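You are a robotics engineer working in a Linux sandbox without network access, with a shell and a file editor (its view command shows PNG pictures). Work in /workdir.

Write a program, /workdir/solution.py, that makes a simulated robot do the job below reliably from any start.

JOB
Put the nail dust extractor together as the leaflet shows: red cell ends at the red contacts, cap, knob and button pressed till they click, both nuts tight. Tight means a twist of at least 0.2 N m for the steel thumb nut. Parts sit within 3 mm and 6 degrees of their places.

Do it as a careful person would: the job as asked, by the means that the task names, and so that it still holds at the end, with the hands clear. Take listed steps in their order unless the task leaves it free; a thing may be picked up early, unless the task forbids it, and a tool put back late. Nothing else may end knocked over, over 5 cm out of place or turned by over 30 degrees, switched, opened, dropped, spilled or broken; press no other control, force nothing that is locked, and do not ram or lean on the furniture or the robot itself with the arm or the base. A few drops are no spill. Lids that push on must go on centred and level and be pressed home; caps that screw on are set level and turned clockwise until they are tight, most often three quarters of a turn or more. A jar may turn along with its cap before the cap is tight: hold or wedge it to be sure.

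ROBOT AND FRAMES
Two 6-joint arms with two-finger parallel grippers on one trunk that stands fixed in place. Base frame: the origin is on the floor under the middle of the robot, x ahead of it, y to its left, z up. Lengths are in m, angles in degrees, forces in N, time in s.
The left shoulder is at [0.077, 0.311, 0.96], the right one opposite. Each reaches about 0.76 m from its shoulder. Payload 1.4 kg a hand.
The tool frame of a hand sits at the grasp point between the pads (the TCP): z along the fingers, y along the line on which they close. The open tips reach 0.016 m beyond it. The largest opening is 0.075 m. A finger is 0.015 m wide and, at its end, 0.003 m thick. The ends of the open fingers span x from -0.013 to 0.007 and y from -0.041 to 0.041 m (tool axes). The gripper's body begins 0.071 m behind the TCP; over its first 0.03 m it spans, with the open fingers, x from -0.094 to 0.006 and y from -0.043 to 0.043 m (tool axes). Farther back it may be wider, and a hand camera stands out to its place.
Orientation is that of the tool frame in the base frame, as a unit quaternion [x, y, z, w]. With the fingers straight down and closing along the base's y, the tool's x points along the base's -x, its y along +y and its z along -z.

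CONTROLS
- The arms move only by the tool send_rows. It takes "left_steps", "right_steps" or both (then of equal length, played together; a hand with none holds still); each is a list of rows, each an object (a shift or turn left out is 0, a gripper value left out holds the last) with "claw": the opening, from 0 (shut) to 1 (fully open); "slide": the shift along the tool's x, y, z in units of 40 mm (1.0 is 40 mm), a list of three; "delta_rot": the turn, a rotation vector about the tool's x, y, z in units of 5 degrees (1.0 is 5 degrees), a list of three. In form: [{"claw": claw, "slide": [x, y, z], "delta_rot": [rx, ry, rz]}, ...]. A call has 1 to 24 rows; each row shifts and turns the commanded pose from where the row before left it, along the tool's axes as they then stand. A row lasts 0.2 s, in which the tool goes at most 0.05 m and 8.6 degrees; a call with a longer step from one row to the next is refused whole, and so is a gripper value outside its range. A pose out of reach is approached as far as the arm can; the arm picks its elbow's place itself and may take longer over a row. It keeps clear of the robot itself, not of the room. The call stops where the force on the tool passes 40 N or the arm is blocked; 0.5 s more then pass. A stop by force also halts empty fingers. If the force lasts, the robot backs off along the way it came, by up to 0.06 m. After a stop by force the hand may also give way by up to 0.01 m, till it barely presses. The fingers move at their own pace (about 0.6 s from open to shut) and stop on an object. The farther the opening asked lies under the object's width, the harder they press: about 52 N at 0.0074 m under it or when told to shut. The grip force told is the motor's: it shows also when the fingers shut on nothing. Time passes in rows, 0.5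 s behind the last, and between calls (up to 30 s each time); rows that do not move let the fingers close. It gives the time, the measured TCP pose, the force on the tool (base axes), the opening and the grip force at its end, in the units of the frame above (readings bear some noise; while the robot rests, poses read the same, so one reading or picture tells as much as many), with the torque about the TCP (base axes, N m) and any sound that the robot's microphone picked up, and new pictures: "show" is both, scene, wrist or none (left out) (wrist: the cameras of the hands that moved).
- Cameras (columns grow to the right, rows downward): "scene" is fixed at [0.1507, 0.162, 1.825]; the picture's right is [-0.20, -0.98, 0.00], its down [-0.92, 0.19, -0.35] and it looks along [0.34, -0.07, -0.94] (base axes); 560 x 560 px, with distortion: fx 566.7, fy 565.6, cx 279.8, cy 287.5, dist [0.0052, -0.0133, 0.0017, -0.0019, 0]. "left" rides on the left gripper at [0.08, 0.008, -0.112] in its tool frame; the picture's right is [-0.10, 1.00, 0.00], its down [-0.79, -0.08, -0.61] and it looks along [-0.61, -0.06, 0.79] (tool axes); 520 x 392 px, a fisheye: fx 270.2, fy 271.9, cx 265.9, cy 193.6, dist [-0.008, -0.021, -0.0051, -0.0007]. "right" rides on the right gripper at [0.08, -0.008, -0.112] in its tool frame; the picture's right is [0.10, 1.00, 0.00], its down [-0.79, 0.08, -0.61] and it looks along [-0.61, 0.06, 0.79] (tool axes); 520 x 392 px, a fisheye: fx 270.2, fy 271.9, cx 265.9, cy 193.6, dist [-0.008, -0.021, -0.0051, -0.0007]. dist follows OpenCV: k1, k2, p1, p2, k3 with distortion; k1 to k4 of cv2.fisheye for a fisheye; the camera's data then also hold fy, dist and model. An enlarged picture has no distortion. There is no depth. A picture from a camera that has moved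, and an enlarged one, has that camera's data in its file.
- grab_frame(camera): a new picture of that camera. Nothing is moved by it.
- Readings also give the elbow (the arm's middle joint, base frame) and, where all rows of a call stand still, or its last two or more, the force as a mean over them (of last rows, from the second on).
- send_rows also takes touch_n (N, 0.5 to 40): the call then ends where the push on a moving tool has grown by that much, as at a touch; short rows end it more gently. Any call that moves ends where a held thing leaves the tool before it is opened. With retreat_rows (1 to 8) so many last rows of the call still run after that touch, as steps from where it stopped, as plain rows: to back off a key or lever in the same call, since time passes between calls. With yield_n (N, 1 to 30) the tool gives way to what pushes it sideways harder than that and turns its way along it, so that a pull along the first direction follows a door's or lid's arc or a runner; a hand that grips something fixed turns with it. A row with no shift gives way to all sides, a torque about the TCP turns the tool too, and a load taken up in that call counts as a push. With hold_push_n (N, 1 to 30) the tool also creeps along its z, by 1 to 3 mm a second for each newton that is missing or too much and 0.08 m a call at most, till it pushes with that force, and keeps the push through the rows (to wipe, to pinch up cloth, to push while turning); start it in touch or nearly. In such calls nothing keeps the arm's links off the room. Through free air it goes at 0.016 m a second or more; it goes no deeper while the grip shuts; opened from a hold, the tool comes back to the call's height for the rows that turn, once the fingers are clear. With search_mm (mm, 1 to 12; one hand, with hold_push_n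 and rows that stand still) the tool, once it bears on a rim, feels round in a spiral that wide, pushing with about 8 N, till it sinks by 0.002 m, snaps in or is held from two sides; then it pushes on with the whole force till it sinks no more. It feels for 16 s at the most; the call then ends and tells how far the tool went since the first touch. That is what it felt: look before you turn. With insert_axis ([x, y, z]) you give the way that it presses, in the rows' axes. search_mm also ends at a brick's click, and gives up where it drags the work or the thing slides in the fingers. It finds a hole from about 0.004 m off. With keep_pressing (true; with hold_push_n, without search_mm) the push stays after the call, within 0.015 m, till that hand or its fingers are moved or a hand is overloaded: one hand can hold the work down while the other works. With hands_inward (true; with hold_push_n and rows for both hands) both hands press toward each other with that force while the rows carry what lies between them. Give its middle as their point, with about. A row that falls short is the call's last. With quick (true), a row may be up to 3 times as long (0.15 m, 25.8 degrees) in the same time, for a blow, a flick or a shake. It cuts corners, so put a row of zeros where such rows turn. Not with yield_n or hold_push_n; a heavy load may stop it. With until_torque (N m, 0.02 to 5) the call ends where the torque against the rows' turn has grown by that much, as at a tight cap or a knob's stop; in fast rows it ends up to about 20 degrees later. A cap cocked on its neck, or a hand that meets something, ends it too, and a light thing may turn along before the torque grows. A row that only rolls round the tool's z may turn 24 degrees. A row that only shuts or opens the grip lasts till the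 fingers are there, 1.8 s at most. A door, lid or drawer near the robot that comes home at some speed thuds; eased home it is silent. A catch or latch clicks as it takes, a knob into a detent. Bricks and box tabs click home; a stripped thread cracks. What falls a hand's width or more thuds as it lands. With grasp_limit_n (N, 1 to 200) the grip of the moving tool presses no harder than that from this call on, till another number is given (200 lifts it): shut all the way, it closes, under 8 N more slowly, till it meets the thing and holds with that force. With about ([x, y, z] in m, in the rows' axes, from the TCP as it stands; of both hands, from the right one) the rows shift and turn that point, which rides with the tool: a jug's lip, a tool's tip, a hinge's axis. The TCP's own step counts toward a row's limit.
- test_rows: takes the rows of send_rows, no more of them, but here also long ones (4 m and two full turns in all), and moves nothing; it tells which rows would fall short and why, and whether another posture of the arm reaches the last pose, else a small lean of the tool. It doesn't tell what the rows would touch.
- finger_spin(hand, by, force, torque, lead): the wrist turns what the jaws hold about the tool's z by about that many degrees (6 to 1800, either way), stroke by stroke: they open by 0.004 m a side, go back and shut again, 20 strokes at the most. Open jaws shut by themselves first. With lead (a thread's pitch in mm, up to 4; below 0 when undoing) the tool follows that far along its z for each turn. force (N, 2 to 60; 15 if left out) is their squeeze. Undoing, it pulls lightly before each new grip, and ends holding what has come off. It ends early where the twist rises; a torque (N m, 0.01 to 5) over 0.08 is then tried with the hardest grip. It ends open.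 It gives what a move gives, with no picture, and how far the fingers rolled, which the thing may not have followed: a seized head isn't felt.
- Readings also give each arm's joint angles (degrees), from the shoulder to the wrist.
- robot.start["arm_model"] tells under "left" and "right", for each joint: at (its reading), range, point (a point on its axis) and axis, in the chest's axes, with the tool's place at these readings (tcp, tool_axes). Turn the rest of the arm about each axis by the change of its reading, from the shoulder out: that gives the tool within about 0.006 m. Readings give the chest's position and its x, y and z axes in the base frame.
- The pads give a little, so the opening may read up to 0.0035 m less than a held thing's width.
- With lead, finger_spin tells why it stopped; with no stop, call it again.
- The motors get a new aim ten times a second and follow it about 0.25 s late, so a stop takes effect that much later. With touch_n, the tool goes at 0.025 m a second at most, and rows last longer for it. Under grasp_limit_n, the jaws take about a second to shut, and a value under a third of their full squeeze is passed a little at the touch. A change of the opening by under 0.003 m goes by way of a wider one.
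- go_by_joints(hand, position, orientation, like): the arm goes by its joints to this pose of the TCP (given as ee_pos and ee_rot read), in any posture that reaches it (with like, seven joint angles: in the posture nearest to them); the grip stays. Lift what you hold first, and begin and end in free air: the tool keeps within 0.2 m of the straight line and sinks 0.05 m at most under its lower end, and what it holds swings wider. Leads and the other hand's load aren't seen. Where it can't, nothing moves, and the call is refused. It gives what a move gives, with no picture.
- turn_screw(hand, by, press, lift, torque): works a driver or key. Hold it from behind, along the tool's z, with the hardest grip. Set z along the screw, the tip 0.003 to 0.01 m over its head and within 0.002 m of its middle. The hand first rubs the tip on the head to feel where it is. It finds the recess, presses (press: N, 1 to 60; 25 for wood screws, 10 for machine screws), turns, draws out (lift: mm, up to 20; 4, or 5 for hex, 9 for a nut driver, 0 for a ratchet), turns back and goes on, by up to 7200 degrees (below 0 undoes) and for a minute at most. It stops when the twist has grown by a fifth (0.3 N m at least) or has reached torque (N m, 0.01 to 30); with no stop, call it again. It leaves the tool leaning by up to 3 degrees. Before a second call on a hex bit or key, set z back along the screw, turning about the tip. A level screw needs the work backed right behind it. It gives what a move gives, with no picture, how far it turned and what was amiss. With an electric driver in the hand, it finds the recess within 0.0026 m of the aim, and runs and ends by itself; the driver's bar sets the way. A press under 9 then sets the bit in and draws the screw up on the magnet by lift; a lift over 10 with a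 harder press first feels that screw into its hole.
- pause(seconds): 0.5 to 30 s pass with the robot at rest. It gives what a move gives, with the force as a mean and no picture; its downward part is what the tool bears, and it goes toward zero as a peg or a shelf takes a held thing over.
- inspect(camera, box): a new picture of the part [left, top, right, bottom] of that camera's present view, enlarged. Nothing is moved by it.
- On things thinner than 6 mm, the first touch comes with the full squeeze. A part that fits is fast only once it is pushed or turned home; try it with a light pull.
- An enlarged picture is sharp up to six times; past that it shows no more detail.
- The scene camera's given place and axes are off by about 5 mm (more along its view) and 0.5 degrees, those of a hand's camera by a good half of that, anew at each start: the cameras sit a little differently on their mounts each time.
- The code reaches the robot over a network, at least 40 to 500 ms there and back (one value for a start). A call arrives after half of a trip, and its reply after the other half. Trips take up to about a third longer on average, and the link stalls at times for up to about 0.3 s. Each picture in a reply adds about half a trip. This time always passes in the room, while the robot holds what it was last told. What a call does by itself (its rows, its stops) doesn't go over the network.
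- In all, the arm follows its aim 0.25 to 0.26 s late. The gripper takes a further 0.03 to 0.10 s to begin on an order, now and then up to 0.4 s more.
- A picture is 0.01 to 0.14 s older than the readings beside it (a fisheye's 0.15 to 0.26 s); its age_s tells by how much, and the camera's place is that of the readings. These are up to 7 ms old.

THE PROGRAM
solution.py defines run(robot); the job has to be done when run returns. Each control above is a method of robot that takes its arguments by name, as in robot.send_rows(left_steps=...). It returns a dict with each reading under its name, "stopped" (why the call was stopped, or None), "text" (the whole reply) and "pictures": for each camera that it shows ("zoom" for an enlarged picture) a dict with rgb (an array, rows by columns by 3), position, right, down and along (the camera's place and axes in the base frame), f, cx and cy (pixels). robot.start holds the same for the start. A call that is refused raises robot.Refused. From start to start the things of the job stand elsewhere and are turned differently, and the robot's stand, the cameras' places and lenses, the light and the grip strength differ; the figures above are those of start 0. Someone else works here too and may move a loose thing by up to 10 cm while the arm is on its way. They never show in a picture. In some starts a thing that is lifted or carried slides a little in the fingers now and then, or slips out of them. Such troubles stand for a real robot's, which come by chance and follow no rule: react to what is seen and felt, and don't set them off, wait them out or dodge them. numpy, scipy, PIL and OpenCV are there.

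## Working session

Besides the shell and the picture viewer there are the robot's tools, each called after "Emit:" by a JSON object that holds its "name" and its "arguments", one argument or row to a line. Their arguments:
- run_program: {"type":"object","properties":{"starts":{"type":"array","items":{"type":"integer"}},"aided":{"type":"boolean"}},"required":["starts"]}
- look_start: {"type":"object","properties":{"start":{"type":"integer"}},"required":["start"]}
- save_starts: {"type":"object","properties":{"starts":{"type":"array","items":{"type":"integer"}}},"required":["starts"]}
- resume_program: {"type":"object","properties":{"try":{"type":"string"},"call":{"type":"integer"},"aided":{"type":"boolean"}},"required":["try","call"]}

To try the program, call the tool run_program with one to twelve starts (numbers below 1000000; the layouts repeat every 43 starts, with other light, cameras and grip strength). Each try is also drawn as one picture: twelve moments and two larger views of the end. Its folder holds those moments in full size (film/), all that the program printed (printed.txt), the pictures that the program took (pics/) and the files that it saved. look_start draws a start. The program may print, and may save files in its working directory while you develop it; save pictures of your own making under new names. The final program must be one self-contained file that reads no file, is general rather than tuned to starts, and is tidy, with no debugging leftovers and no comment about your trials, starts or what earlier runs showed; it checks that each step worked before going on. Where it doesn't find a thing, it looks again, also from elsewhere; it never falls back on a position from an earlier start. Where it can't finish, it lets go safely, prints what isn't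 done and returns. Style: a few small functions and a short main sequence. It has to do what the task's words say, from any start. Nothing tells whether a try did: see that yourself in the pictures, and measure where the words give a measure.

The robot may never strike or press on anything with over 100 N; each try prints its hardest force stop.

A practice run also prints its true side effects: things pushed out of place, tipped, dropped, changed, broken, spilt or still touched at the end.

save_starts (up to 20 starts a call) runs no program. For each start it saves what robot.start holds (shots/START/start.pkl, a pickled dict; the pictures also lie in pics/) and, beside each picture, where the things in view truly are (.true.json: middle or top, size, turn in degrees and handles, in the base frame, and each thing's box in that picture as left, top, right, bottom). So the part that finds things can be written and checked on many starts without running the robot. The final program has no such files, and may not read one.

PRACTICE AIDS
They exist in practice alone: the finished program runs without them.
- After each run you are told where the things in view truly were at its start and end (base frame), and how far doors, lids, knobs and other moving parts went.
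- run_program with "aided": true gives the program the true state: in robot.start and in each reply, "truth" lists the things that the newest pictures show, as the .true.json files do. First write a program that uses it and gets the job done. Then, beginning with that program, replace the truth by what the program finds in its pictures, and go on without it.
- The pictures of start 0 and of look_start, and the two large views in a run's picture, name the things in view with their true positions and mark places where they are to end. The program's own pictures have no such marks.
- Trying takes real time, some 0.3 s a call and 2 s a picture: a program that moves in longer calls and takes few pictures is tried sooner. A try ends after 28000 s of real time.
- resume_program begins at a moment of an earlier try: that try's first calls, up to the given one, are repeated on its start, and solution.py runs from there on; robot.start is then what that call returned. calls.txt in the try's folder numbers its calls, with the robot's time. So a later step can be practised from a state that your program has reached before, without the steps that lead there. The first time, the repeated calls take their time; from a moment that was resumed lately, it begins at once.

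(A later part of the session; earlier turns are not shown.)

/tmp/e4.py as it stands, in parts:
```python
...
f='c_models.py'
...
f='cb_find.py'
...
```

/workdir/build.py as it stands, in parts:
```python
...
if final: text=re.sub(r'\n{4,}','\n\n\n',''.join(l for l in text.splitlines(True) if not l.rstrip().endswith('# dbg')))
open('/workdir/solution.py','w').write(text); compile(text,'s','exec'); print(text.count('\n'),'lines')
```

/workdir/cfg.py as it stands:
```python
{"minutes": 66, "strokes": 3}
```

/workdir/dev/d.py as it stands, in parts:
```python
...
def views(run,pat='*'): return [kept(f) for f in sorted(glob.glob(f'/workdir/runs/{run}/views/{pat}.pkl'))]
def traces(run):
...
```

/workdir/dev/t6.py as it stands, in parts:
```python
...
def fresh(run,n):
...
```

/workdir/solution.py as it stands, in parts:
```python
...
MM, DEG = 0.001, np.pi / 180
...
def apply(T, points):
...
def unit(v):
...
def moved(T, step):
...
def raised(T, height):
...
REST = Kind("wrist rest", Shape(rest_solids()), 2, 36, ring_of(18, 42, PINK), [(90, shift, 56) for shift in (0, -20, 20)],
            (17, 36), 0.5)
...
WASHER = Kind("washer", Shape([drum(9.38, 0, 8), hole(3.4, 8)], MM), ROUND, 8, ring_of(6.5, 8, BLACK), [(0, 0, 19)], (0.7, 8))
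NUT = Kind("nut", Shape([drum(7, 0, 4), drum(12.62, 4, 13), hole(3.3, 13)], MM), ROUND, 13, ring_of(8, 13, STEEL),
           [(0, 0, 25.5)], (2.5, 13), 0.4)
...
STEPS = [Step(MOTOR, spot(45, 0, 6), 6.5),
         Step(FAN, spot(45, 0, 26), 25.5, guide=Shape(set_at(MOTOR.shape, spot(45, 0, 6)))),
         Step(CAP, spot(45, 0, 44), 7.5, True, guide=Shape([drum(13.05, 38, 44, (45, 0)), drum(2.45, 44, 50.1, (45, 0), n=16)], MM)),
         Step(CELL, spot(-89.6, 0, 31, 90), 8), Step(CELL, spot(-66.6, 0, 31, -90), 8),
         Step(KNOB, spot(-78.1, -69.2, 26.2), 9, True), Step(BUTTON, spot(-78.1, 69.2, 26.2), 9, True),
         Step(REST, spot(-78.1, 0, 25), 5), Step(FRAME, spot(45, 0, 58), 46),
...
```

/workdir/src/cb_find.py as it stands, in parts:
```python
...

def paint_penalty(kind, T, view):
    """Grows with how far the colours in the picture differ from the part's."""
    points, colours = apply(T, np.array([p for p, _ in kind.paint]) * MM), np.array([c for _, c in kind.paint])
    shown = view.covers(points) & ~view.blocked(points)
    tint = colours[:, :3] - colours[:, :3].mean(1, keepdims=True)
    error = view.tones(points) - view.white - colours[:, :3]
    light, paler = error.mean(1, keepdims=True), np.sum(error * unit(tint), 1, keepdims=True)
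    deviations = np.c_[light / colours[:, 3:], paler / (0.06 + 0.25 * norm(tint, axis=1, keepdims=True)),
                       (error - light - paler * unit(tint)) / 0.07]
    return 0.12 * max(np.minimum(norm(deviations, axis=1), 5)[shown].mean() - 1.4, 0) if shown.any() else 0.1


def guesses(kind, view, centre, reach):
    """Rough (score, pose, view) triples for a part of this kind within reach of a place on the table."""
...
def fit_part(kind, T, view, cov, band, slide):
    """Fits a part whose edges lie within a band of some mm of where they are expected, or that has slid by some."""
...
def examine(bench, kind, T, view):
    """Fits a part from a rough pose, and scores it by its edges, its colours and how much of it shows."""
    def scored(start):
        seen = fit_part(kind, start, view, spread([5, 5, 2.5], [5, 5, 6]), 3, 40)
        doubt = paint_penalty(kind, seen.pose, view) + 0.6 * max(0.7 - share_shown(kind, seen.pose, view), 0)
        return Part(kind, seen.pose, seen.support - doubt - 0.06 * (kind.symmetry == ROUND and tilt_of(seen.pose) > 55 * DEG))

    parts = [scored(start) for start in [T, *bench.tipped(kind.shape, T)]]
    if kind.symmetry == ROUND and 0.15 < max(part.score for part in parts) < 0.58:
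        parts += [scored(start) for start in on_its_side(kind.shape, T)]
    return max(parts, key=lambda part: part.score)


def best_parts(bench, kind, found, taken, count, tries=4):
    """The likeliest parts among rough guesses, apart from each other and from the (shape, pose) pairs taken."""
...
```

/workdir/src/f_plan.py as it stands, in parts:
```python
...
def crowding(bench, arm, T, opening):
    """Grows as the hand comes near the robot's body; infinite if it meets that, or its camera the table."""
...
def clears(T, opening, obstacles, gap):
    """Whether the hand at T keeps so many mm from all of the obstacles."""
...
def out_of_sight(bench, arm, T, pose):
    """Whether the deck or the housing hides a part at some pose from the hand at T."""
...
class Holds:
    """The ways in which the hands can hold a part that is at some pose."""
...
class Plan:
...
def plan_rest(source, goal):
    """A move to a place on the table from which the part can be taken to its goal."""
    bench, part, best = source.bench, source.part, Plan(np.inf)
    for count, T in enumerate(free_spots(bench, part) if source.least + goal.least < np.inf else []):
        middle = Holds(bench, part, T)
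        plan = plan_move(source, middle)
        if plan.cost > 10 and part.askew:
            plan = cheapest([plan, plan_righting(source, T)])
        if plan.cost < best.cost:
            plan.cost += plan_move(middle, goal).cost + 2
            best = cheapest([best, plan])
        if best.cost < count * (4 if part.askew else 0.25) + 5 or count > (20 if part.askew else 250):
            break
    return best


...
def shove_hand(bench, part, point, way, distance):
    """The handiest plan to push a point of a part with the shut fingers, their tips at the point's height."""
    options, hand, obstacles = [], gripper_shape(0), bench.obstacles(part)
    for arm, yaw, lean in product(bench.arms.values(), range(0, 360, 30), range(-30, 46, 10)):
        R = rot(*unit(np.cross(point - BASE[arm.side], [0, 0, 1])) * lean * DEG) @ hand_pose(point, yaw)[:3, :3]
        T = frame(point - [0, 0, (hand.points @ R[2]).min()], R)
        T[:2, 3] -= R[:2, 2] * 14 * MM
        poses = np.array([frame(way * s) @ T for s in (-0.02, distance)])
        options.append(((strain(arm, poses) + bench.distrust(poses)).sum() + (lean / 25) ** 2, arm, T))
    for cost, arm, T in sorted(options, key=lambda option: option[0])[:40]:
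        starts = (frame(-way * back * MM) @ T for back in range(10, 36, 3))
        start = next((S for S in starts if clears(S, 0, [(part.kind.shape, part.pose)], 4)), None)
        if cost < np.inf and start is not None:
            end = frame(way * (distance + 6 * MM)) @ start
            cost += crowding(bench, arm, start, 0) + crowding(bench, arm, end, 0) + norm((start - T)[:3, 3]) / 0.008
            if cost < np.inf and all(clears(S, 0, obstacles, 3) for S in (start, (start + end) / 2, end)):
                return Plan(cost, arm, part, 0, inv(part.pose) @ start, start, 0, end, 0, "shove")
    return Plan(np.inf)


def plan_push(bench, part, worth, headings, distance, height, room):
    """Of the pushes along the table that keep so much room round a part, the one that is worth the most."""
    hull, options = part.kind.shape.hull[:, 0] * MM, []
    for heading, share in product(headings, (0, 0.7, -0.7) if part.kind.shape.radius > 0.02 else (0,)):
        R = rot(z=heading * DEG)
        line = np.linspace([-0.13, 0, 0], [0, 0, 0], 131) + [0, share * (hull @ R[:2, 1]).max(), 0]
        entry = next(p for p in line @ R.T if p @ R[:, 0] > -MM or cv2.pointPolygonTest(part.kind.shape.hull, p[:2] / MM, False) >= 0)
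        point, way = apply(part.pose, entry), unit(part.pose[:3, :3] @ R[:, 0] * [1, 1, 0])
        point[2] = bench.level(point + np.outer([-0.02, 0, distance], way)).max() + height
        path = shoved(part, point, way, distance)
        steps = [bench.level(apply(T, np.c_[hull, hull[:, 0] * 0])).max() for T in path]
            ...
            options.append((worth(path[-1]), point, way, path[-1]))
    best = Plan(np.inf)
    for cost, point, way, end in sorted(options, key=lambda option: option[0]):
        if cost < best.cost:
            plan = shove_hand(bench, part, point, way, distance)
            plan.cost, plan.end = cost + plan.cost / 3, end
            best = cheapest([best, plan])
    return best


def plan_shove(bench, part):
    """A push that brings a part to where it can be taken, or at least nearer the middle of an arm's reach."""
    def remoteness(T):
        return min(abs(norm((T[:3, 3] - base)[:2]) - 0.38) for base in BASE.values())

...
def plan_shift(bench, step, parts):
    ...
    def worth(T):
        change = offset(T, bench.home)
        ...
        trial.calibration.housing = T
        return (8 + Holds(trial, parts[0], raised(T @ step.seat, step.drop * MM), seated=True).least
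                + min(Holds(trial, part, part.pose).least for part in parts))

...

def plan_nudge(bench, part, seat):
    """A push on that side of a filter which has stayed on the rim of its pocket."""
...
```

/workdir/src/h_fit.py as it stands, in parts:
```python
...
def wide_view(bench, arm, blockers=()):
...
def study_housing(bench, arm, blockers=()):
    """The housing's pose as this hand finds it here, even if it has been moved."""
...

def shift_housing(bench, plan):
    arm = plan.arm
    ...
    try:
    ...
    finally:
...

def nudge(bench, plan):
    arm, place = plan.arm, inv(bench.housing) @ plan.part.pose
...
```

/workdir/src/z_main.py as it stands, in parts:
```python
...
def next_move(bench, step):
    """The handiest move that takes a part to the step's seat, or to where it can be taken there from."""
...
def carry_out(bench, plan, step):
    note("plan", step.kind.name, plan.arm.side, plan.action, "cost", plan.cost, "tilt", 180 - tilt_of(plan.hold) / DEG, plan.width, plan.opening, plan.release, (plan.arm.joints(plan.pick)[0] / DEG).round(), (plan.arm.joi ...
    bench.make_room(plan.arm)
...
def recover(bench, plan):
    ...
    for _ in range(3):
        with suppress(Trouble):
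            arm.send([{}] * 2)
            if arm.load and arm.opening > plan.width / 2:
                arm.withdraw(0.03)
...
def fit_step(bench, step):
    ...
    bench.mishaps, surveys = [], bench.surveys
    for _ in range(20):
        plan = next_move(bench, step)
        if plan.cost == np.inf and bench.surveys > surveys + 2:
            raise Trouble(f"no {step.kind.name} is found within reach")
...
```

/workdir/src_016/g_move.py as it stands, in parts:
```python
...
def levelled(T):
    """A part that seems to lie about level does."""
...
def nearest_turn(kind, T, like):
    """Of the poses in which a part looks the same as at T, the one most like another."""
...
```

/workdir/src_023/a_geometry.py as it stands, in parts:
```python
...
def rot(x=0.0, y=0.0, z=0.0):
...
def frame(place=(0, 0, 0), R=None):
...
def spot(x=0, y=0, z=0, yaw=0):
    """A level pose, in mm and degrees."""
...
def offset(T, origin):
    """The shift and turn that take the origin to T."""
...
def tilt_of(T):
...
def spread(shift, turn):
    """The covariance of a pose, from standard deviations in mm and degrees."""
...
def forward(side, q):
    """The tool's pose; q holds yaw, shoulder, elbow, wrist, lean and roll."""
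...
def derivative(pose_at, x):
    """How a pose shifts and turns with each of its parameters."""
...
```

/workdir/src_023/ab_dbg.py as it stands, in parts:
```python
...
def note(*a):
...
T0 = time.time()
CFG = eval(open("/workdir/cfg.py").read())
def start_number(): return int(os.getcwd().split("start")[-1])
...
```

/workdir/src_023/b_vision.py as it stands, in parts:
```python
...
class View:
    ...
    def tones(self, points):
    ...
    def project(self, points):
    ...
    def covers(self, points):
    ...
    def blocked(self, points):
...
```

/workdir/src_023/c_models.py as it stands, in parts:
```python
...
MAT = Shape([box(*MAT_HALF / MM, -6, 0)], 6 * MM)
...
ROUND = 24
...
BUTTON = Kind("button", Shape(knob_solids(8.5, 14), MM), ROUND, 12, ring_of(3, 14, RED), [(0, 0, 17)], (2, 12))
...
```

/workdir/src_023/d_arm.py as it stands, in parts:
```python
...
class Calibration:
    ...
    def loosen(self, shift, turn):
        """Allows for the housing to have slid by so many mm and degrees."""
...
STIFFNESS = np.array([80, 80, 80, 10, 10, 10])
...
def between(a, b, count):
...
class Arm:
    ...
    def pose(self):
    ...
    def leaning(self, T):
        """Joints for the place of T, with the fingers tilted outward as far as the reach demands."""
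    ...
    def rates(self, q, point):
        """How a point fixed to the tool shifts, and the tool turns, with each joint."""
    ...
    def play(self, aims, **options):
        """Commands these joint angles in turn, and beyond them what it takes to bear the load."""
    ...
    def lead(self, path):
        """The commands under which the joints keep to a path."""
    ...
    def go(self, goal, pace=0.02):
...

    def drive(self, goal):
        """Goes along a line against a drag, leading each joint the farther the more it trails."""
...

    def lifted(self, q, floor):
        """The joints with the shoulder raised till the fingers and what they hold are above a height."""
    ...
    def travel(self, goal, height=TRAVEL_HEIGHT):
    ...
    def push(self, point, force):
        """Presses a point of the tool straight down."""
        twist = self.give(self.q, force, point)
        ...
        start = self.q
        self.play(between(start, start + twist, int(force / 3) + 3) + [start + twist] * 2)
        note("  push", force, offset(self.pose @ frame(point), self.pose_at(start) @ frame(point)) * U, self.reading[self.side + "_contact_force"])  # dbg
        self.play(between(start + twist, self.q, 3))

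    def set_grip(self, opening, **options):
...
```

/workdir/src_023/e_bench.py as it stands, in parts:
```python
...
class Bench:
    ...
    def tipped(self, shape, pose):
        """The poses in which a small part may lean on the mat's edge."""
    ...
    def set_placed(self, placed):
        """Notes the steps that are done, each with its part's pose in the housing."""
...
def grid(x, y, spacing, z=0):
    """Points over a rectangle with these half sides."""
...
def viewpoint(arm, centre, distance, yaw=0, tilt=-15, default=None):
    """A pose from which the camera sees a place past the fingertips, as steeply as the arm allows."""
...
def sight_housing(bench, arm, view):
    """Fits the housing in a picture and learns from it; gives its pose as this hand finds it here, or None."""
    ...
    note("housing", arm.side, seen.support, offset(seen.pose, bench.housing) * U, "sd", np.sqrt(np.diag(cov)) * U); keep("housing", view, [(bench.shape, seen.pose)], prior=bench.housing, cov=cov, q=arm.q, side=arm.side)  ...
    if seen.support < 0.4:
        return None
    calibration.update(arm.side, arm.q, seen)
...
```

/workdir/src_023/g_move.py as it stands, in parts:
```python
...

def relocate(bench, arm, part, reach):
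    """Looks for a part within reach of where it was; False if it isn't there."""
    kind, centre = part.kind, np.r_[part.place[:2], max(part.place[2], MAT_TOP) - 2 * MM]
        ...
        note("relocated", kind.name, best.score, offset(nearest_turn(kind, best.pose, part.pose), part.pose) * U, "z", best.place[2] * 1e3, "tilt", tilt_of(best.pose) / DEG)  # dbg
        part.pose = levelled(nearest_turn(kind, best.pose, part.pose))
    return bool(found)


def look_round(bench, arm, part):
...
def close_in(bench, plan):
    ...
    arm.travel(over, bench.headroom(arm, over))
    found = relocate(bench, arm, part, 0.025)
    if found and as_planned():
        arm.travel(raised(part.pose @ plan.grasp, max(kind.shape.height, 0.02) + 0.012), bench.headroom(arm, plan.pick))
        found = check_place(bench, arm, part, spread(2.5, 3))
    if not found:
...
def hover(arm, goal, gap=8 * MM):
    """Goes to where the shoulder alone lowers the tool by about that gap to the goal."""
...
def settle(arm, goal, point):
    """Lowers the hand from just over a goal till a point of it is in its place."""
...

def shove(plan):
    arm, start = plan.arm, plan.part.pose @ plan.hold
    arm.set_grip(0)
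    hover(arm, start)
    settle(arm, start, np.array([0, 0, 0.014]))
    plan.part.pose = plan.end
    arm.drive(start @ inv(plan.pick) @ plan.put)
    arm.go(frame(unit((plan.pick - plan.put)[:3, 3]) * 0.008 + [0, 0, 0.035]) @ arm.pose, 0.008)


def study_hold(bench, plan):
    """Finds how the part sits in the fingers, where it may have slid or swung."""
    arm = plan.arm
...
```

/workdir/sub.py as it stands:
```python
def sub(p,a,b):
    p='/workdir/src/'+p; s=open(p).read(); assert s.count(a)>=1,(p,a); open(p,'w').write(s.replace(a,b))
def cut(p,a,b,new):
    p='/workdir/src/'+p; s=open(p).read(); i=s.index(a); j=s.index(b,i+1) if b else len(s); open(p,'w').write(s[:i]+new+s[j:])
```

```bash
cd /workdir/dev; export OPENBLAS_NUM_THREADS=1; cat > t10.py <<'E'
from t5 import *
for run,a,b in (('025_start41',848,858),('025_start41',708,715),('025_start74',853,860),('025_start42',779,788),('025_start74',944,953)):
    print(run); T0=None
    for t in traces(run):
        if a<=t['n']<=b:
            s=t['side']; T=forward(s,t['q']); T0=T if T0 is None else T0
            tip=frame((0,0,0.014))
            J=derivative(lambda x: forward(s,x)@tip,t['q'])
            w=np.linalg.solve(J.T,(t['aim']-t['q'])*STIFFNESS)
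            print(t['n'],'tip',(offset(T@tip,T0@tip)*U).round(1),'F',t['r'][s+'_contact_force'],'M',t['r'][s+'_moment'],'wrench',w.round(1),t['r']['text'].count('heard'))
E
timeout 100 python t10.py; grep -h "TRUTH.*hous\|TRUTH.*base\|TRUTH.*extractor" ../runs/025_start41/log.txt | cut -c1-120 | tail
```

```text
025_start41
848 tip [0. 0. 0. 0. 0. 0.] F [-0.2, -0.4, -0.1] M [0.01, 0.03, -0.01] wrench [ 0.3  0.  -0.2  0.   0.1  0. ] 0
849 tip [-1.9  9.1 -0.6 -0.4  0.2 -0.1] F [-6.5, -4.9, 2.2] M [0.19, -0.06, 0.14] wrench [13.4  8.9 -2.1 -2.3  3.6  0.1] 0
850 tip [-2.1  9.3  0.4 -2.   0.4 -0.2] F [-5.1, -7.8, 2.7] M [0.35, -0.04, 0.14] wrench [13.5 12.9 -3.7 -2.7  3.7 -0. ] 0
851 tip [-2.8  7.8  1.5 -5.   0.7 -0.5] F [-6.9, -14.1, 5.7] M [0.68, -0.11, 0.2] wrench [ 9.2 15.8 -6.7 -2.5  2.5 -0.2] 0
852 tip [-4.3  9.   2.1 -5.9  0.8 -0.6] F [-5.4, -20.8, 9.9] M [1.08, 0.02, 0.28] wrench [ 12.4  25.5 -10.4  -3.7   3.5  -0.4] 0
853 tip [-4.8 10.8  2.2 -6.   1.1 -0.6] F [-6.2, -26.5, 12.9] M [1.45, -0.05, 0.33] wrench [ 10.4  30.5 -14.   -3.8   2.9  -0.4] 0
854 tip [-8.6 66.1 -0.6  3.2  0.5 -0.3] F [-5.4, -16.6, 10.2] M [0.54, -0.1, 0.08] wrench [ 13.6  20.7 -12.2  -2.4   3.4   0.3] 0
855 tip [-8.8 65.6 -1.6  4.   1.2 -0.5] F [-8.0, -10.7, 9.2] M [0.38, -0.13, -0.12] wrench [ 15.4  15.5 -10.4  -2.    3.5   0.6] 0
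856 tip [-5.8 63.7 -3.5  4.   0.8 -0.1] F [-9.3, -6.4, 5.6] M [0.23, -0.04, -0.08] wrench [15.8 10.8 -7.4 -1.8  3.4  0.6] 0
857 tip [ 3.2 60.2 -4.   3.5 -1.   0.3] F [-6.2, -3.7, 2.3] M [0.11, 0.18, 0.03] wrench [15.   7.7 -3.8 -1.8  3.3  0.5] 0
858 tip [11.4 52.2 -3.4  2.  -2.4 -0.3] F [-5.3, -3.0, 0.7] M [0.11, 0.06, -0.05] wrench [10.8  5.5 -0.6 -1.6  2.6  0.3] 0
025_start41
709 tip [0. 0. 0. 0. 0. 0.] F [-3.0, 1.9, 1.8] M [-0.01, 0.01, 0.01] wrench [ 9.4 -7.3 -1.9  1.9  2.4  0.2] 0
710 tip [-0.1 -0.3  0.4 -0.  -0.  -0.1] F [-4.9, 3.3, -0.4] M [-0.05, -0.01, -0.03] wrench [ 0.1  0.1 -0.1 -0.   0.   0. ] 0
711 tip [ 0.9 -0.1  2.7 -0.2 -0.3  0. ] F [1.1, -0.8, -4.2] M [-0.03, -0.02, 0.01] wrench [-14.9  11.6   2.9  -3.1  -3.8  -0.2] 0
712 tip [ 0.8 -0.   2.1 -0.2 -0.2  0. ] F [-3.1, 2.0, -0.9] M [0.01, -0.04, -0.02] wrench [-0.7  0.6  0.  -0.2 -0.2 -0. ] 0
713 tip [ 0.   0.8 -1.1  0.1  0.1  0. ] F [-2.5, 1.4, 1.5] M [0.02, 0.02, 0.01] wrench [ 9.3 -7.5 -1.7  2.   2.4  0.1] 0
714 tip [-0.1  0.5 -0.7  0.1  0.1  0. ] F [-1.0, 0.5, 0.5] M [-0.01, -0.03, -0.02] wrench [ 0.5 -0.3 -0.   0.1  0.1  0. ] 0
715 tip [ 0.1  0.4 -0.6  0.   0.1  0. ] F [0.1, -0.3, 0.5] M [0.04, 0.05, -0.01] wrench [ 0.5 -0.3 -0.1  0.1  0.1  0. ] 0
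025_start74
853 tip [0. 0. 0. 0. 0. 0.] F [1.9, 0.9, -0.8] M [0.02, 0.04, 0.0] wrench [ 0.5  0.3 -0.2 -0.1  0.2  0. ] 0
854 tip [ 0.3  6.8  1.5 -0.7  0.  -0.3] F [-8.3, -5.8, 2.5] M [0.14, -0.15, 0.07] wrench [15.7  9.9 -3.4 -2.4  4.3  0.4] 0
855 tip [-1.5  6.7  2.6 -2.6  1.1 -1.2] F [-8.0, -7.6, 5.1] M [0.37, -0.34, -0.06] wrench [14.1 12.5 -6.1 -2.4  3.7  0.3] 0
856 tip [-1.9  6.9  3.3 -4.2  1.5 -1.8] F [-10.1, -14.2, 9.1] M [0.75, -0.68, -0.22] wrench [15.1 18.2 -9.7 -2.8  3.9  0.4] 0
857 tip [-3.   7.3  4.1 -6.2  2.1 -2.6] F [-10.4, -21.5, 14.2] M [1.13, -0.98, -0.48] wrench [ 14.4  24.3 -14.2  -3.1   3.6   0.5] 0
858 tip [-2.9  9.4  3.9 -5.9  2.1 -2.6] F [-9.3, -25.1, 16.6] M [1.24, -0.74, -0.68] wrench [ 13.3  28.9 -18.4  -3.1   3.2   0.8] 0
859 tip [-3.3 11.   3.8 -5.7  2.1 -2.4] F [-7.8, -29.4, 21.2] M [1.35, -0.73, -0.82] wrench [ 13.2  33.7 -21.6  -3.3   3.3   1. ] 0
860 tip [-1.5  3.6  5.6 -7.1  1.8 -2.7] F [0.5, -1.7, -0.1] M [-0.05, 0.02, 0.0] wrench [-0.  0. -0.  0.  0.  0.] 0
025_start42
779 tip [0. 0. 0. 0. 0. 0.] F [4.0, 0.6, 0.6] M [-0.02, 0.02, 0.05] wrench [ 0.2  0.  -0.3  0.   0.  -0. ] 0
780 tip [-0.4  9.9  0.6 -0.3  0.1  0.2] F [-13.1, -4.9, 1.4] M [0.12, -0.05, 0.07] wrench [26.9 10.2 -0.9 -2.6  7.   0.5] 0
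781 tip [ 1.  10.6  0.7 -1.3  0.3 -0.7] F [-14.5, -8.2, 2.3] M [0.27, -0.13, 0.08] wrench [15.1  8.8 -2.6 -1.8  3.9  0.2] 0
782 tip [ 0.6 11.2  1.1 -2.5  0.4 -0.9] F [-13.9, -11.5, 4.6] M [0.47, -0.14, 0.16] wrench [18.4 13.6 -3.8 -2.4  4.7  0.1] 0
783 tip [ 0.  12.1  1.6 -3.9  0.8 -1.1] F [-13.3, -16.4, 5.1] M [0.74, -0.14, 0.19] wrench [19.6 19.1 -5.7 -2.8  4.9 -0.1] 0
784 tip [ 9.9 61.7  0.9  1.7 -3.2 -0.2] F [-8.7, -11.8, 3.7] M [0.12, 0.22, 0.07] wrench [15.3 12.3 -4.4 -1.7  4.1  0.4] 0
785 tip [ 9.3 61.2  0.6  2.1 -2.9 -0.1] F [-9.2, -8.0, 2.5] M [0.15, 0.03, -0.06] wrench [12.4  7.8 -3.6 -1.1  3.7  0.6] 0
786 tip [-1.2 58.4 -0.8  2.3 -0.2  0.3] F [-7.3, -5.0, 2.6] M [0.06, -0.02, -0.15] wrench [ 6.2  2.9 -3.8 -0.3  2.   0.5] 0
787 tip [-10.9  52.8  -5.1   1.7   1.9   1.2] F [0.6, -0.3, 2.5] M [-0.03, -0.12, -0.13] wrench [ 9.9  2.8 -2.9 -0.7  2.7  0.6] 0
788 tip [-10.1  49.6  -5.1   1.5   1.9   0.9] F [-9.7, -2.8, 1.2] M [0.1, -0.09, -0.08] wrench [12.   2.8 -2.2 -0.9  3.1  0.6] 0
025_start74
944 tip [0. 0. 0. 0. 0. 0.] F [-0.8, -0.5, -0.1] M [-0.02, -0.01, 0.02] wrench [ 0.5  0.4 -0.2 -0.1  0.1 -0. ] 0
945 tip [-0.7 -7.2 -0.1  0.7 -0.  -0.1] F [5.4, 9.0, -3.0] M [-0.13, 0.01, -0.09] wrench [-10.5 -18.1   3.8   4.8  -2.8   0. ] 0
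946 tip [-0.2 -7.7  0.   3.2 -0.1  0.3] F [4.8, 11.0, -3.9] M [-0.12, 0.02, -0.06] wrench [ -8.6 -15.9   5.2   3.6  -2.3  -0.1] 0
947 tip [-0.2 -9.7  0.4  4.2 -0.7  0.7] F [5.9, 12.3, -5.0] M [-0.06, -0.02, -0.11] wrench [-10.5 -21.7   6.6   4.4  -2.8  -0.1] 0
948 tip [  1.5 -25.3   9.5   4.4  -0.6   0.2] F [4.9, 10.7, -2.0] M [0.14, -0.02, -0.06] wrench [ -6.6 -15.3   3.7   2.5  -1.8  -0. ] 0
949 tip [  1.4 -25.9   9.2   4.2  -0.6   0.2] F [1.7, 9.4, -1.7] M [0.16, 0.01, -0.08] wrench [ -4.2 -12.2   1.9   1.3  -1.2   0. ] 0
950 tip [  1.5 -26.7   9.    4.   -0.7   0.2] F [-1.0, 6.7, -0.9] M [0.16, 0.0, -0.04] wrench [-1.8 -9.2  0.1  0.2 -0.6  0. ] 0
951 tip [  1.8 -27.5   8.2   3.6  -1.    0.2] F [1.9, 9.3, 1.4] M [0.11, 0.09, -0.07] wrench [ 0.7 -6.6 -1.5 -0.7  0.1  0.1] 0
952 tip [  2.4 -28.1   8.    3.4  -1.2   0.2] F [-3.0, 6.7, 2.1] M [0.19, -0.03, -0.04] wrench [ 3.  -4.2 -3.  -1.6  0.7  0.1] 0
953 tip [  3.6 -24.1   9.1   4.   -1.8   0.2] F [-0.8, -0.2, 0.1] M [0.08, 0.01, -0.04] wrench [-0. -0. -0.  0.  0.  0.] 0
6|9 TRUTH extractor housing (0.371, -0.049, 0.798) -90.00 0 
278|59 TRUTH extractor housing (0.371, -0.05, 0.798) -90.00 0 
862|362 TRUTH extractor housing (0.369, -0.002, 0.798) -92.00 0 
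1005|396 TRUTH extractor housing (0.368, -0.002, 0.798) -92.00 0 
1029|399 TRUTH extractor housing (0.368, -0.001, 0.798) -92.00 0 
```

```bash
cd /workdir; cat > /tmp/e.py <<'E'
from sub import sub, cut
cut('d_arm.py','    def drive(self, goal):','    def lifted(self, q, floor):','''    def drive(self, goal, point):
        """Goes along a line against a drag; where it is held up, a point of the tool pushes ever harder."""
        start, step, extra, done = self.pose, offset(goal, self.pose), np.zeros(6), 0
        way, length = unit(step[:3]), norm(step[:3])
        for _ in range(24):
            aim = self.lead([self.leaning(moved(start, step * min((done + 7 * MM) / length, 1)))])[0] + extra
            self.play(between(self.aim, aim, 2) + [aim] * 2)
            before, done = done, (apply(self.pose, point) - apply(start, point)) @ way
            note("  drive", done / MM, extra / DEG, offset(self.pose, goal)[:3] / MM, self.reading[self.side + "_contact_force"])  # dbg
            if done > length - 3 * MM:
                break
            if done > before + 2.5 * MM:
                extra += 0.5 * (self.leaning(moved(start, step * done / length)) - self.q)
            else:
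                extra += 1.5 * (way + [0, 0, 0.15]) @ self.rates(self.q, point)[:3] / STIFFNESS
        self.play(between(self.aim, self.q, 3))

''')
sub('d_arm.py','''        self.play(between(start, start + twist, int(force / 3) + 3) + [start + twist] * 2)
''','''        with suppress(Trouble):
            self.play(between(start, start + twist, int(force / 3) + 3) + [start + twist] * 2)
''')
sub('d_arm.py','''        self.play(between(start + twist, self.q, 3))''','''        self.play(between(self.q if self.halted else start + twist, self.q, 3))''')
sub('d_arm.py','''"""Presses a point of the tool straight down."""''','''"""Presses a point of the tool straight down, with that force or as hard as the arm will."""''')
cut('g_move.py','def shove(plan):','def study_hold','''def shove(plan):
    arm, start, tips = plan.arm, plan.part.pose @ plan.hold, np.array([0, 0, 0.014])
    arm.set_grip(0)
    hover(arm, start)
    settle(arm, start, tips)
    plan.part.pose = plan.end
    with suppress(Trouble):
        arm.drive(start @ inv(plan.pick) @ plan.put, tips)
    arm.go(frame(unit((plan.pick - plan.put)[:3, 3]) * 0.008 + [0, 0, 0.035]) @ arm.pose, 0.008)


''')
cut('h_fit.py','def shift_housing(bench, plan):','def nudge','''def review_housing(bench, arm):
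    """Finds the housing from where the hand has a good view of it."""
    arm.set_grip(0)
    arm.travel(viewpoint(arm, apply(bench.housing, np.array([0, 0, 0.03])), 0.33, default=raised(arm.pose, 0.08)))
    study_housing(bench, arm)


def shift_housing(bench, plan):
    arm = plan.arm
    review_housing(bench, arm)
    arm.travel(raised(bench.housing @ plan.hold, 0.1))
    housing = sight_housing(bench, arm, wide_view(bench, arm))
    plan.part.pose = bench.housing if housing is None else housing
    try:
        shove(plan)
    finally:
        bench.calibration.housing = plan.part.pose
        bench.calibration.loosen(15, 8)
    review_housing(bench, arm)


''')
sub('e_bench.py','''    if seen.support < 0.4:
        return None''','''    if seen.support < (0.4 if norm((seen.pose - bench.housing)[:3, 3]) < 0.02 else 0.48):
        return None''')
cut('f_plan.py','''    for cost, arm, T in sorted(options, key=lambda option: option[0])[:40]:''','def plan_push','''    best = Plan(np.inf)
    for cost, arm, T in sorted(options, key=lambda option: option[0])[:40]:
        starts = (frame(-way * back * MM) @ T for back in range(10, 36, 3) if cost + back / 4 + 0.5 < best.cost)
        start = next((S for S in starts if clears(S, 0, [(part.kind.shape, part.pose)], 4)), None)
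        if start is not None:
            end = frame(way * (distance + 6 * MM)) @ start
            cost += crowding(bench, arm, start, 0) + crowding(bench, arm, end, 0) + norm((start - T)[:3, 3]) / (4 * MM)
            if cost < best.cost and all(clears(S, 0, obstacles, 3) for S in (start, (start + end) / 2, end)):
                best = Plan(cost, arm, part, 0, inv(part.pose) @ start, start, 0, end, 0, "shove")
    return best


''')
sub('f_plan.py','''        return (8 + Holds(trial, parts[0]''','''        return (7 + norm(change[:3]) / 0.015 + Holds(trial, parts[0]''')
sub('f_plan.py','''def plan_nudge(''','''def plan_clearing(bench):
    """A move for a washer or a nut that would be hard to take once the wrist rest and the grille are on."""
    later = copy(bench)
    later.set_placed({step: step.seat for step in STEPS if step.kind not in (WASHER, NUT)})
    for part in (part for part in bench.loose if part.kind in (WASHER, NUT)):
        source, cost = Holds(bench, part, part.pose), Holds(later, part, part.pose).least
        if cost > 5 and cost > source.least + 2:
            seat = bench.housing @ next(step.seat for step in STEPS if step.kind is part.kind)
            plan = plan_rest(source, Holds(later, part, seat, seated=True))
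            if plan.cost < 25:
                return plan
    return Plan(np.inf)


def plan_nudge(''')
sub('f_plan.py','''    bench, part, best = source.bench, source.part, Plan(np.inf)
    for count''','''    bench, part, best = goal.bench, source.part, Plan(np.inf)
    for count''')
sub('z_main.py','''        plan = next_move(bench, step)
''','''        plan = plan_clearing(bench) if step.kind is REST and len(bench.mishaps) < 8 else Plan(np.inf)
        plan = plan if plan.cost < np.inf else next_move(bench, step)
''')
sub('z_main.py','for _ in range(20):','for _ in range(24):')
sub('z_main.py','note("plan", step.kind.name,','note("plan", plan.part.kind.name,')
# ground
sub('g_move.py','''def relocate(bench, arm, part, reach):
    """Looks for a part within reach of where it was; False if it isn't there."""''','''def grounded(bench, part, eye):
    """The part's pose, slid along the line of sight till it lies on the table."""
    ray, height = part.place - eye, bench.height(apply(part.pose, part.kind.shape.points))
    return frame(-ray * height / ray[2]) @ part.pose if height < 0.012 else part.pose


def relocate(bench, arm, part, reach):
    """Looks for a part within reach of where it was; False if it isn't there."""''')
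sub('g_move.py','''        part.pose = levelled(nearest_turn(kind, best.pose, part.pose))
    return bool(found)''','''        part.pose = levelled(nearest_turn(kind, best.pose, part.pose))
        if norm(part.place - view.eye) > 0.27:
            part.pose = grounded(bench, part, view.eye)
    return bool(found)''')
sub('g_move.py','''    found = relocate(bench, arm, part, 0.025)
''','''    found = relocate(bench, arm, part, 0.025)
    if out_of_sight(bench, arm, plan.pick, part.pose):
        part.pose = grounded(bench, part, (arm.pose @ arm.mount)[:3, 3])
''')
E
PYTHONPATH=. python /tmp/e.py; sed -i 's|^CFG = eval(open("/workdir/cfg.py").read())|CFG = @CFG@|' src/ab_dbg.py; sed -i "s|^open('/workdir/solution.py','w')|text=text.replace('@CFG@',open('/workdir/cfg.py').read().strip())\nopen('/workdir/solution.py','w')|" build.py; python build.py
cd dev; grep -h "relocated\|close_in\|check_place\|^[0-9|]* plan\|put down\|mat adj\|TRUTH.*button" ../runs/025_start64/log.txt | awk -F'|' '$1>300' | cut -c1-150 | head -70; ls ../runs/025_start64/views | grep -i button | tr '\n' ' '
```

```text
2262 lines
302|66 plan button left seat cost 2.74 tilt 20.00 17 41 33 [-43.  40. 113.  42. -22.  23.] [-54.  55.  75.  71.   6. -20.]
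306|66 mat adjusted [-16.     0.12]
306|67 relocated button 0.49 [  5.38  -4.93   2.92 -11.58 -85.41  21.02] z 747.94 tilt 86.28
306|98 plan button left rest cost 21.59 tilt 105.00 17 27 41 [-49.  40. 111.  45. -13.  39.] [-32.  40. 108.  47.   6. -27.]
309|99 relocated button 0.57 [ 0.71  0.36 -0.1   0.04  0.2   0.14] z 747.83 tilt 86.08
311|100 check_place button 0.66 [ 0.35  0.14 -0.38  0.05  0.24  0.17] shown 1.00 sd [0.11 0.09 0.53 2.25 0.46 0.35]
311|100   kept views/106_check_place_button
314|100 check_place button 0.70 [-0.67 -0.32 -0.35 -0.   -0.35  0.65] shown 0.42 sd [0.54 0.3  1.33 1.93 1.48 1.03]
314|100   kept views/107_check_place_button
319|100 TRUTH power button (0.203, 0.056, 0.78) 84.00 88 
322|100 TRUTH power button (0.313, 0.178, 0.778) 30.00 91 
327|100 put down [-1.19  0.23 -0.49  0.19  0.23 -0.35]
330|104 plan button left rest cost 7.44 tilt 60.00 17 41 41 [-17.  15. 148.  -4. -21. -39.] [-17.  55.  86.  69.  -9.  16.]
333|104 TRUTH power button (0.314, 0.18, 0.754) 31.00 90 
333|105 relocated button 0.56 [  -5.38   11.07   -0.56 -150.86  -85.9     6.03] z 753.46 tilt 96.56
333|125 plan button left rest cost 14.71 tilt 90.00 17 41 41 [-31.  35. 114.  38.   2. -29.] [-30.  35. 112.  34.  -1.  31.]
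339|126 relocated button 0.57 [  0.7   -3.09   1.1  -84.7  -46.6   -9.  ] z 754.56 tilt 5.34
339|126 plan button left seat cost 0.01 tilt 5.00 17 41 33 [-28.  22. 130.  21.   2.  -9.] [-48.  33. 106.  37.  -1.   3.]
342|127 relocated button 0.47 [-2.9   5.27  4.88 80.51 49.26  8.73] z 759.44 tilt 94.03
342|134 plan button left rest cost 7.92 tilt 75.00 17 33 33 [-27.  50.  91.  64.  -4. -32.] [-31.  23. 163. -53. -16. -32.]
348|136 relocated button 0.57 [  2.84  -5.11   0.33 -82.28 -50.34  -9.04] z 759.76 tilt 6.05
348|136 plan button left seat cost 0.06 tilt 0.00 17 41 33 [-25.  24. 126.  27.   2.   6.] [-48.  37. 100.  44.  -1.   2.]
351|137 relocated button 0.44 [-4.07  5.11  2.95 79.75 52.82  8.78] z 762.71 tilt 93.02
351|143 plan button left rest cost 8.93 tilt 75.00 17 27 33 [-38.  41. 107.  47.  19. -13.] [-31.  23. 163. -53. -16. -32.]
357|144 relocated button 0.57 [  3.42  -5.2    0.06 -81.06 -53.78  -7.51] z 762.77 tilt 6.33
357|145 plan button left seat cost 0.09 tilt 5.00 17 41 33 [-28.  18. 133.  20.  -2. -32.] [-48.  33. 106.  37.  -1.   3.]
360|146 relocated button 0.46 [-1.3   6.47 -1.17 85.76 44.49  8.24] z 761.60 tilt 92.91
360|157 plan button left rest cost 9.44 tilt 75.00 17 27 33 [-46.  40. 115.  38.  32. -10.] [-31.  23. 163. -53. -16. -32.]
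366|158 relocated button 0.57 [  1.54  -6.43   0.11 -85.69 -44.33 -10.4 ] z 761.70 tilt 7.40
366|159 plan button left seat cost 0.19 tilt 0.00 17 41 33 [-20.  20. 131.  23.   1.  41.] [-48.  37. 100.  44.  -1.   2.]
372|160 relocated button 0.62 [ 1.12 -0.65  0.44 -1.44 -3.64 -0.13] z 762.14 tilt 11.22
372|161 plan button left seat cost 0.23 tilt 5.00 17 41 33 [-31.  15. 139.  14.  -1. -53.] [-48.  33. 106.  37.  -1.   3.]
378|162 relocated button 0.62 [ 0.28 -0.48  1.08 -0.81 -1.76 -0.09] z 763.23 tilt 13.11
378|162 plan button right seat cost 0.31 tilt 15.00 17 41 33 [ 66.  66.  48.  49. -12.   2.] [ 56.  36. 101.  29.   1.   3.]
383|163 relocated button 0.55 [  4.08  -7.9   -5.02 -68.84 -39.92 -13.37] z 758.20 tilt 89.74
383|168 plan button left rest cost 7.78 tilt 60.00 17 41 41 [-26.  11. 158. -20.  -6. -36.] [-17.  55.  86.  69.  -9.  16.]
389|169 relocated button 0.58 [  -5.92   12.33   -4.64 -149.39  -86.74   -7.61] z 753.56 tilt 97.34
389|196 plan button right rest cost 15.38 tilt 75.00 17 41 41 [59. 69. 46. 55. 20. 59.] [ 16.  17. 140.  13.  10.  42.]
395|197 relocated button 0.67 [  6.7  -10.72   2.44 149.48  87.27   4.45] z 756.00 tilt 89.52
395|210 plan button left rest cost 11.01 tilt 60.00 17 41 41 [-17.  14. 148.  -3. -20. -38.] [-17.  55.  86.  69.  -9.  16.]
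401|211 relocated button 0.56 [  -7.18   10.5    -2.04 -143.78  -83.34  -65.77] z 753.96 tilt 91.66
401|225 plan button left rest cost 14.80 tilt 75.00 17 27 33 [-33.  43. 102.  51.   6. -25.] [-31.  23. 163. -53. -16. -32.]
407|227 relocated button 0.56 [  1.93  -3.38   0.31 -81.31 -48.08  -8.86] z 754.27 tilt 6.24
407|227 plan button right seat cost 0.30 tilt 15.00 17 41 33 [64. 67. 47. 50.  0. 21.] [ 56.  36. 101.  29.   1.   3.]
412|228 relocated button 0.58 [  5.92  -8.11   2.62 -74.85 -43.    -8.15] z 756.89 tilt 89.85
412|242 plan button left rest cost 11.23 tilt 75.00 17 33 27 [-16.  28. 124.  29. -22. -41.] [  7.  39. 135.  14. -45.  81.]
418|243 relocated button 0.53 [  -7.33   10.4    -4.02 -154.13  -88.56  -15.19] z 752.87 tilt 91.74
418|261 plan button left rest cost 16.91 tilt 75.00 17 33 33 [-33.  44. 102.  51.   7. -25.] [-31.  23. 163. -53. -16. -32.]
424|263 relocated button 0.55 [  1.73  -2.8    0.27 -82.37 -47.37  -6.85] z 753.14 tilt 5.43
104_relocate_button.pkl 104_relocate_button.png 105_relocate_button.pkl 105_relocate_button.png 106_check_place_button.pkl 106_check_place_button.png 107_check_place_button.pkl 107_check_place_button.png 108_study_hold_button.pkl 108_study_hold_button.png 109_study_hold_button.pkl 109_study_hold_button.png 110_relocate_button.pkl 110_relocate_button.png 111_relocate_button.pkl 111_relocate_button.png 112_relocate_button.pkl 112_relocate_button.png 113_relocate_button.pkl 113_relocate_button.png 114_relocate_button.pkl 114_relocate_button.png 115_relocate_button.pkl 115_relocate_button.png 116_relocate_button.pkl 116_relocate_button.png 117_relocate_button.pkl 117_relocate_button.png 118_relocate_button.pkl 118_relocate_button.png 119_relocate_button.pkl 119_relocate_button.png 120_relocate_button.pkl 120_relocate_button.png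 121_relocate_button.pkl 121_relocate_button.png 122_relocate_button.pkl 122_relocate_button.png 123_relocate_button.pkl 123_relocate_button.png 124_relocate_button.pkl 124_relocate_button.png 125_relocate_button.pkl 125_relocate_button.png 126_relocate_button.pkl 126_relocate_button.png 127_relocate_button.pkl 127_relocate_button.png 128_relocate_button.pkl 128_relocate_button.png 129_relocate_button.pkl 129_relocate_button.png 130_relocate_button.pkl 130_relocate_button.png 131_relocate_button.pkl 131_relocate_button.png 132_relocate_button.pkl 132_relocate_button.png 133_relocate_button.pkl 133_relocate_button.png 134_relocate_button.pkl 134_relocate_button.png 135_relocate_button.pkl 135_relocate_button.png 
```

```bash
cd /workdir/dev; export OPENBLAS_NUM_THREADS=1; cat > t11.py <<'E'
from t6 import *
b,step=fresh('025_start64',sorted(int(f.split('/')[-1][:-4]) for f in glob.glob('/workdir/runs/025_start64/ck/*.pkl'))[-1])
V=views('025_start64','*relocate_button')
T=V[2]['prior']; print(T[:3,3]*1e3,tilt_of(T)/DEG)
mid=spot(z=7)
for k in V[2:20]:
    v=k['view']; v.white=b.arms['left'].white
    out=[]
    for S0 in (T, T@mid@frame(R=rot(y=np.pi))@inv(mid), frame((T@mid)[:3,3]-[0,0,.007])):
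        seen=fit_part(BUTTON,S0,v,spread([5,5,2.5],[5,5,6]),3,40)
        out.append('%.2f-%.2f t%3.0f z%.0f'%(seen.support,paint_penalty(BUTTON,seen.pose,v),tilt_of(seen.pose)/DEG,(seen.pose@mid)[2,3]*1e3))
    ray=T[:3,3]-v.eye
    print(k['name'],out,'dist %.2f'%norm(ray),'axis.ray %.2f'%(unit(ray)@T[:3,2]),'down %.2f'%unit(ray)[2])
E
timeout 200 python t11.py
```

```text
[322.31 174.17 754.02] 89.72519726583224
start64 110_relocate_button ['0.62-0.21 t 89 z753', '0.58-0.00 t 97 z753', '0.48-0.00 t  6 z753'] dist 0.21 axis.ray -0.64 down -0.77
start64 111_relocate_button ['0.57-0.28 t 90 z753', '0.43-0.00 t 98 z753', '0.32-0.01 t  5 z761'] dist 0.23 axis.ray -0.30 down -0.95
start64 112_relocate_button ['0.45-0.14 t 93 z755', '0.50-0.07 t 95 z754', '0.55-0.00 t  8 z757'] dist 0.29 axis.ray -0.16 down -0.98
start64 113_relocate_button ['0.60-0.33 t 89 z754', '0.53-0.00 t 95 z757', '0.33-0.00 t 10 z753'] dist 0.24 axis.ray -0.42 down -0.90
start64 114_relocate_button ['0.59-0.20 t 90 z754', '0.41-0.14 t 97 z755', '0.33-0.00 t  9 z754'] dist 0.24 axis.ray -0.19 down -0.96
start64 115_relocate_button ['0.46-0.14 t 93 z754', '0.53-0.07 t 95 z753', '0.56-0.00 t  7 z757'] dist 0.30 axis.ray -0.17 down -0.98
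start64 116_relocate_button ['0.61-0.31 t 90 z753', '0.51-0.00 t 95 z756', '0.32-0.00 t 13 z756'] dist 0.24 axis.ray -0.35 down -0.91
start64 117_relocate_button ['0.59-0.21 t 90 z754', '0.44-0.15 t 97 z758', '0.35-0.00 t  7 z756'] dist 0.25 axis.ray -0.18 down -0.98
start64 118_relocate_button ['0.45-0.13 t 93 z754', '0.51-0.06 t 95 z754', '0.56-0.00 t  5 z758'] dist 0.30 axis.ray -0.16 down -0.98
start64 119_relocate_button ['0.59-0.36 t 90 z753', '0.54-0.00 t 95 z755', '0.34-0.00 t  1 z755'] dist 0.24 axis.ray -0.44 down -0.90
start64 120_relocate_button ['0.42-0.21 t 89 z753', '0.44-0.10 t 98 z756', '0.34-0.00 t  9 z755'] dist 0.24 axis.ray -0.20 down -0.96
start64 121_relocate_button ['0.44-0.14 t 94 z754', '0.47-0.07 t 95 z754', '0.57-0.00 t  6 z757'] dist 0.30 axis.ray -0.16 down -0.98
start64 122_relocate_button ['0.36-0.21 t 98 z752', '0.45-0.15 t 96 z756', '0.32-0.01 t 11 z747'] dist 0.24 axis.ray -0.19 down -0.91
start64 123_relocate_button ['0.41-0.14 t 92 z755', '0.49-0.06 t 94 z754', '0.56-0.00 t  6 z757'] dist 0.30 axis.ray -0.15 down -0.99
start64 124_relocate_button ['0.61-0.34 t 90 z753', '0.52-0.01 t 94 z755', '0.31-0.01 t  7 z753'] dist 0.24 axis.ray -0.41 down -0.90
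start64 125_relocate_button ['0.42-0.14 t 92 z755', '0.48-0.06 t 94 z755', '0.57-0.00 t  7 z757'] dist 0.30 axis.ray -0.14 down -0.99
start64 126_relocate_button ['0.68-0.10 t 90 z756', '0.55-0.23 t 96 z753', '0.37-0.09 t 14 z753'] dist 0.23 axis.ray 0.21 down -0.86
start64 127_relocate_button ['0.62-0.21 t 89 z753', '0.60-0.00 t 97 z752', '0.49-0.00 t  4 z753'] dist 0.22 axis.ray -0.63 down -0.78
```

```bash
cd /workdir; cat > /tmp/e.py <<'E'
from sub import sub, cut
sub('cb_find.py','''    shown = view.covers(points) & ~view.blocked(points)
    tint''','''    if lying(kind, T):
        points[:] = apply(T, np.array([0, 0, kind.shape.height / 2])) + [0, 0, 0.8 * kind.shape.radius]
    shown = view.covers(points) & ~view.blocked(points)
    tint''')
sub('cb_find.py','''def paint_penalty(''','''def lying(kind, T):
    return kind.symmetry == ROUND and tilt_of(T) > 55 * DEG


def paint_penalty(''')
sub('cb_find.py','''- 0.06 * (kind.symmetry == ROUND and tilt_of(seen.pose) > 55 * DEG))''','''- 0.06 * lying(kind, seen.pose))''')
sub('cb_find.py','''bench.tipped(kind.shape, T)]]
''','''bench.tipped(kind.shape, T)]]
    parts[0].score += 0.12 * lying(kind, T)  # it is known to lie so, and one picture may well mislead
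''')
E
PYTHONPATH=. python /tmp/e.py; python build.py; cd dev; export OPENBLAS_NUM_THREADS=1; grep -h "mat adj\|mat refined\| mat " ../runs/025_start*/log.txt | cut -c1-100 | head -50; cat > t12.py <<'E'
from t6 import *
b,step=fresh('025_start64',sorted(int(f.split('/')[-1][:-4]) for f in glob.glob('/workdir/runs/025_start64/ck/*.pkl'))[-1])
V=views('025_start64','*relocate_button'); ims=[]
print(b.mat[:3,3], b.arms['left'].white)
for k in V[:3]:
    v=k['view']; im=v.rgb.copy(); c=k['prior'][:3,3].copy(); c[2]=.7405
    P=c+grid(60,60,2); P=P[v.covers(P)&~v.blocked(P)]
    g=v.tones(P)@[-1,1,0]
    for (x,y),t in zip(v.project(P).astype(int),g): cv2.circle(im,(x,y),1,(0,255,0) if t>.12 else (255,0,0),-1)
    for x,y in v.project(apply(b.mat,MAT.points)).astype(int): cv2.circle(im,(int(x),int(y)),2,(0,0,255),-1)
    ims.append(cv2.resize(im,(500,500)))
cv2.imwrite('/tmp/m.png',np.hstack(ims)[:,:,::-1])
T=V[2]['prior']
for k in V[2:14]:
    v=k['view']; v.white=b.arms['left'].white
    st=examine(b,BUTTON,T,v); c=np.r_[T[:2,3],.744]
    f=best_parts(b,BUTTON,guesses(BUTTON,v,c,.035),[],1,3)
    print('%.2f'%(st.score+.05),st.pose[:3,2].round(1),[('%.2f'%p.score,p.pose[:3,2].round(1)) for p in f])
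E
timeout 200 python t12.py
```

```text
2269 lines
3|10 mat 0.60 [503.73  29.3  739.76] 0.27
54|13 mat refined [-2.67  3.2   0.    0.   -0.    1.54]
233|60 mat adjusted [-4.   -0.13]
336|65 mat adjusted [6.   0.19]
379|69 mat adjusted [-5.   -0.16]
792|136 mat adjusted [-1.   -0.03]
797|137 mat adjusted [1.   0.03]
877|151 mat refined [-2.69  1.73  0.   -0.   -0.    0.86]
901|159 mat refined [-0.59  0.25  0.    0.   -0.    0.06]
933|168 mat refined [ 0.9  -0.19  0.    0.   -0.   -0.13]
6|17 mat 0.42 [498.9  -37.23 754.38] -0.26
56|21 mat refined [-2.59 -2.51 -0.   -0.    0.   -0.64]
389|75 mat adjusted [-7.    0.11]
668|117 mat adjusted [ 7.   -0.11]
721|120 mat adjusted [-1.    0.02]
770|125 mat adjusted [ 4.   -0.06]
3|9 mat 0.62 [509.97 -65.92 747.12] -1.71
54|13 mat refined [-2.12  2.29  0.   -0.   -0.    0.66]
250|59 mat adjusted [ 2.   -0.04]
299|62 mat adjusted [ 2.   -0.04]
357|65 mat adjusted [-3.    0.06]
967|127 mat adjusted [ 1.   -0.02]
983|133 mat adjusted [-1.    0.02]
3|9 mat 0.49 [445.78  72.04 741.31] 0.93
57|13 mat refined [ 2.5 -4.7  0.   0.   0.  -1.2]
3|9 mat 0.57 [551.61  30.89 741.97] 0.48
54|13 mat refined [-0.12  0.23  0.   -0.    0.   -0.61]
185|54 mat adjusted [ 3.   -0.01]
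856|171 mat adjusted [-2.  0.]
897|175 mat adjusted [-1.  0.]
900|177 mat adjusted [ 1. -0.]
9|25 mat 0.55 [451.69  76.38 741.52] -0.37
59|30 mat refined [-2.12  0.84  0.    0.    0.    0.12]
308|78 mat adjusted [-4.    0.02]
661|122 mat adjusted [ 5.   -0.02]
6|18 mat 0.46 [476.64 -28.83 749.09] -0.41
57|22 mat refined [-2.03 -0.43  0.   -0.    0.    0.22]
198|64 mat adjusted [ 1. -0.]
557|117 mat refined [-5.66 -3.9   0.   -0.   -0.    0.  ]
581|147 mat refined [  0.45 -10.82   0.    -0.    -0.    -0.28]
613|178 mat refined [-0.36  0.22  0.   -0.   -0.    0.28]
3|9 mat 0.58 [506.42  67.57 742.19] 0.42
53|13 mat refined [-0.38  1.58  0.    0.    0.   -0.39]
241|61 mat adjusted [-4. -0.]
614|110 mat adjusted [2. 0.]
830|125 mat adjusted [2. 0.]
3|9 mat 0.62 [361.34 -48.97 739.38] 0.16
56|13 mat refined [-2.73 -2.78 -0.    0.    0.   -0.52]
245|58 mat adjusted [-7.    0.04]
325|63 mat adjusted [ 4.   -0.02]
[ 0.38 -0.03  0.75] [5.31 5.27 5.16]
0.73 [-0.5  0.9  0. ] [('0.56', array([-0.5,  0.9,  0. ]))]
0.68 [-0.5  0.9  0. ] [('0.50', array([-0.5,  0.9,  0. ]))]
0.56 [-0.5  0.9 -0.1] [('0.55', array([-0.1, -0. ,  1. ]))]
0.71 [-0.5  0.9  0. ] [('0.53', array([-0.5,  0.9,  0. ]))]
0.70 [-0.5  0.9  0. ] [('0.52', array([-0.5,  0.9,  0. ]))]
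0.57 [-0.5  0.9 -0.1] [('0.53', array([-0.1, -0. ,  1. ]))]
0.72 [-0.5  0.9  0. ] [('0.55', array([-0.5,  0.9,  0. ]))]
0.70 [-0.5  0.9  0. ] [('0.53', array([-0.5,  0.9,  0. ]))]
0.56 [-0.5  0.9 -0.1] [('0.56', array([-0.1, -0. ,  1. ]))]
0.70 [-0.5  0.9  0. ] [('0.53', array([-0.5,  0.9,  0. ]))]
0.53 [-0.5  0.9  0. ] []
0.55 [-0.5  0.9 -0.1] [('0.56', array([-0.1, -0. ,  1. ]))]
```

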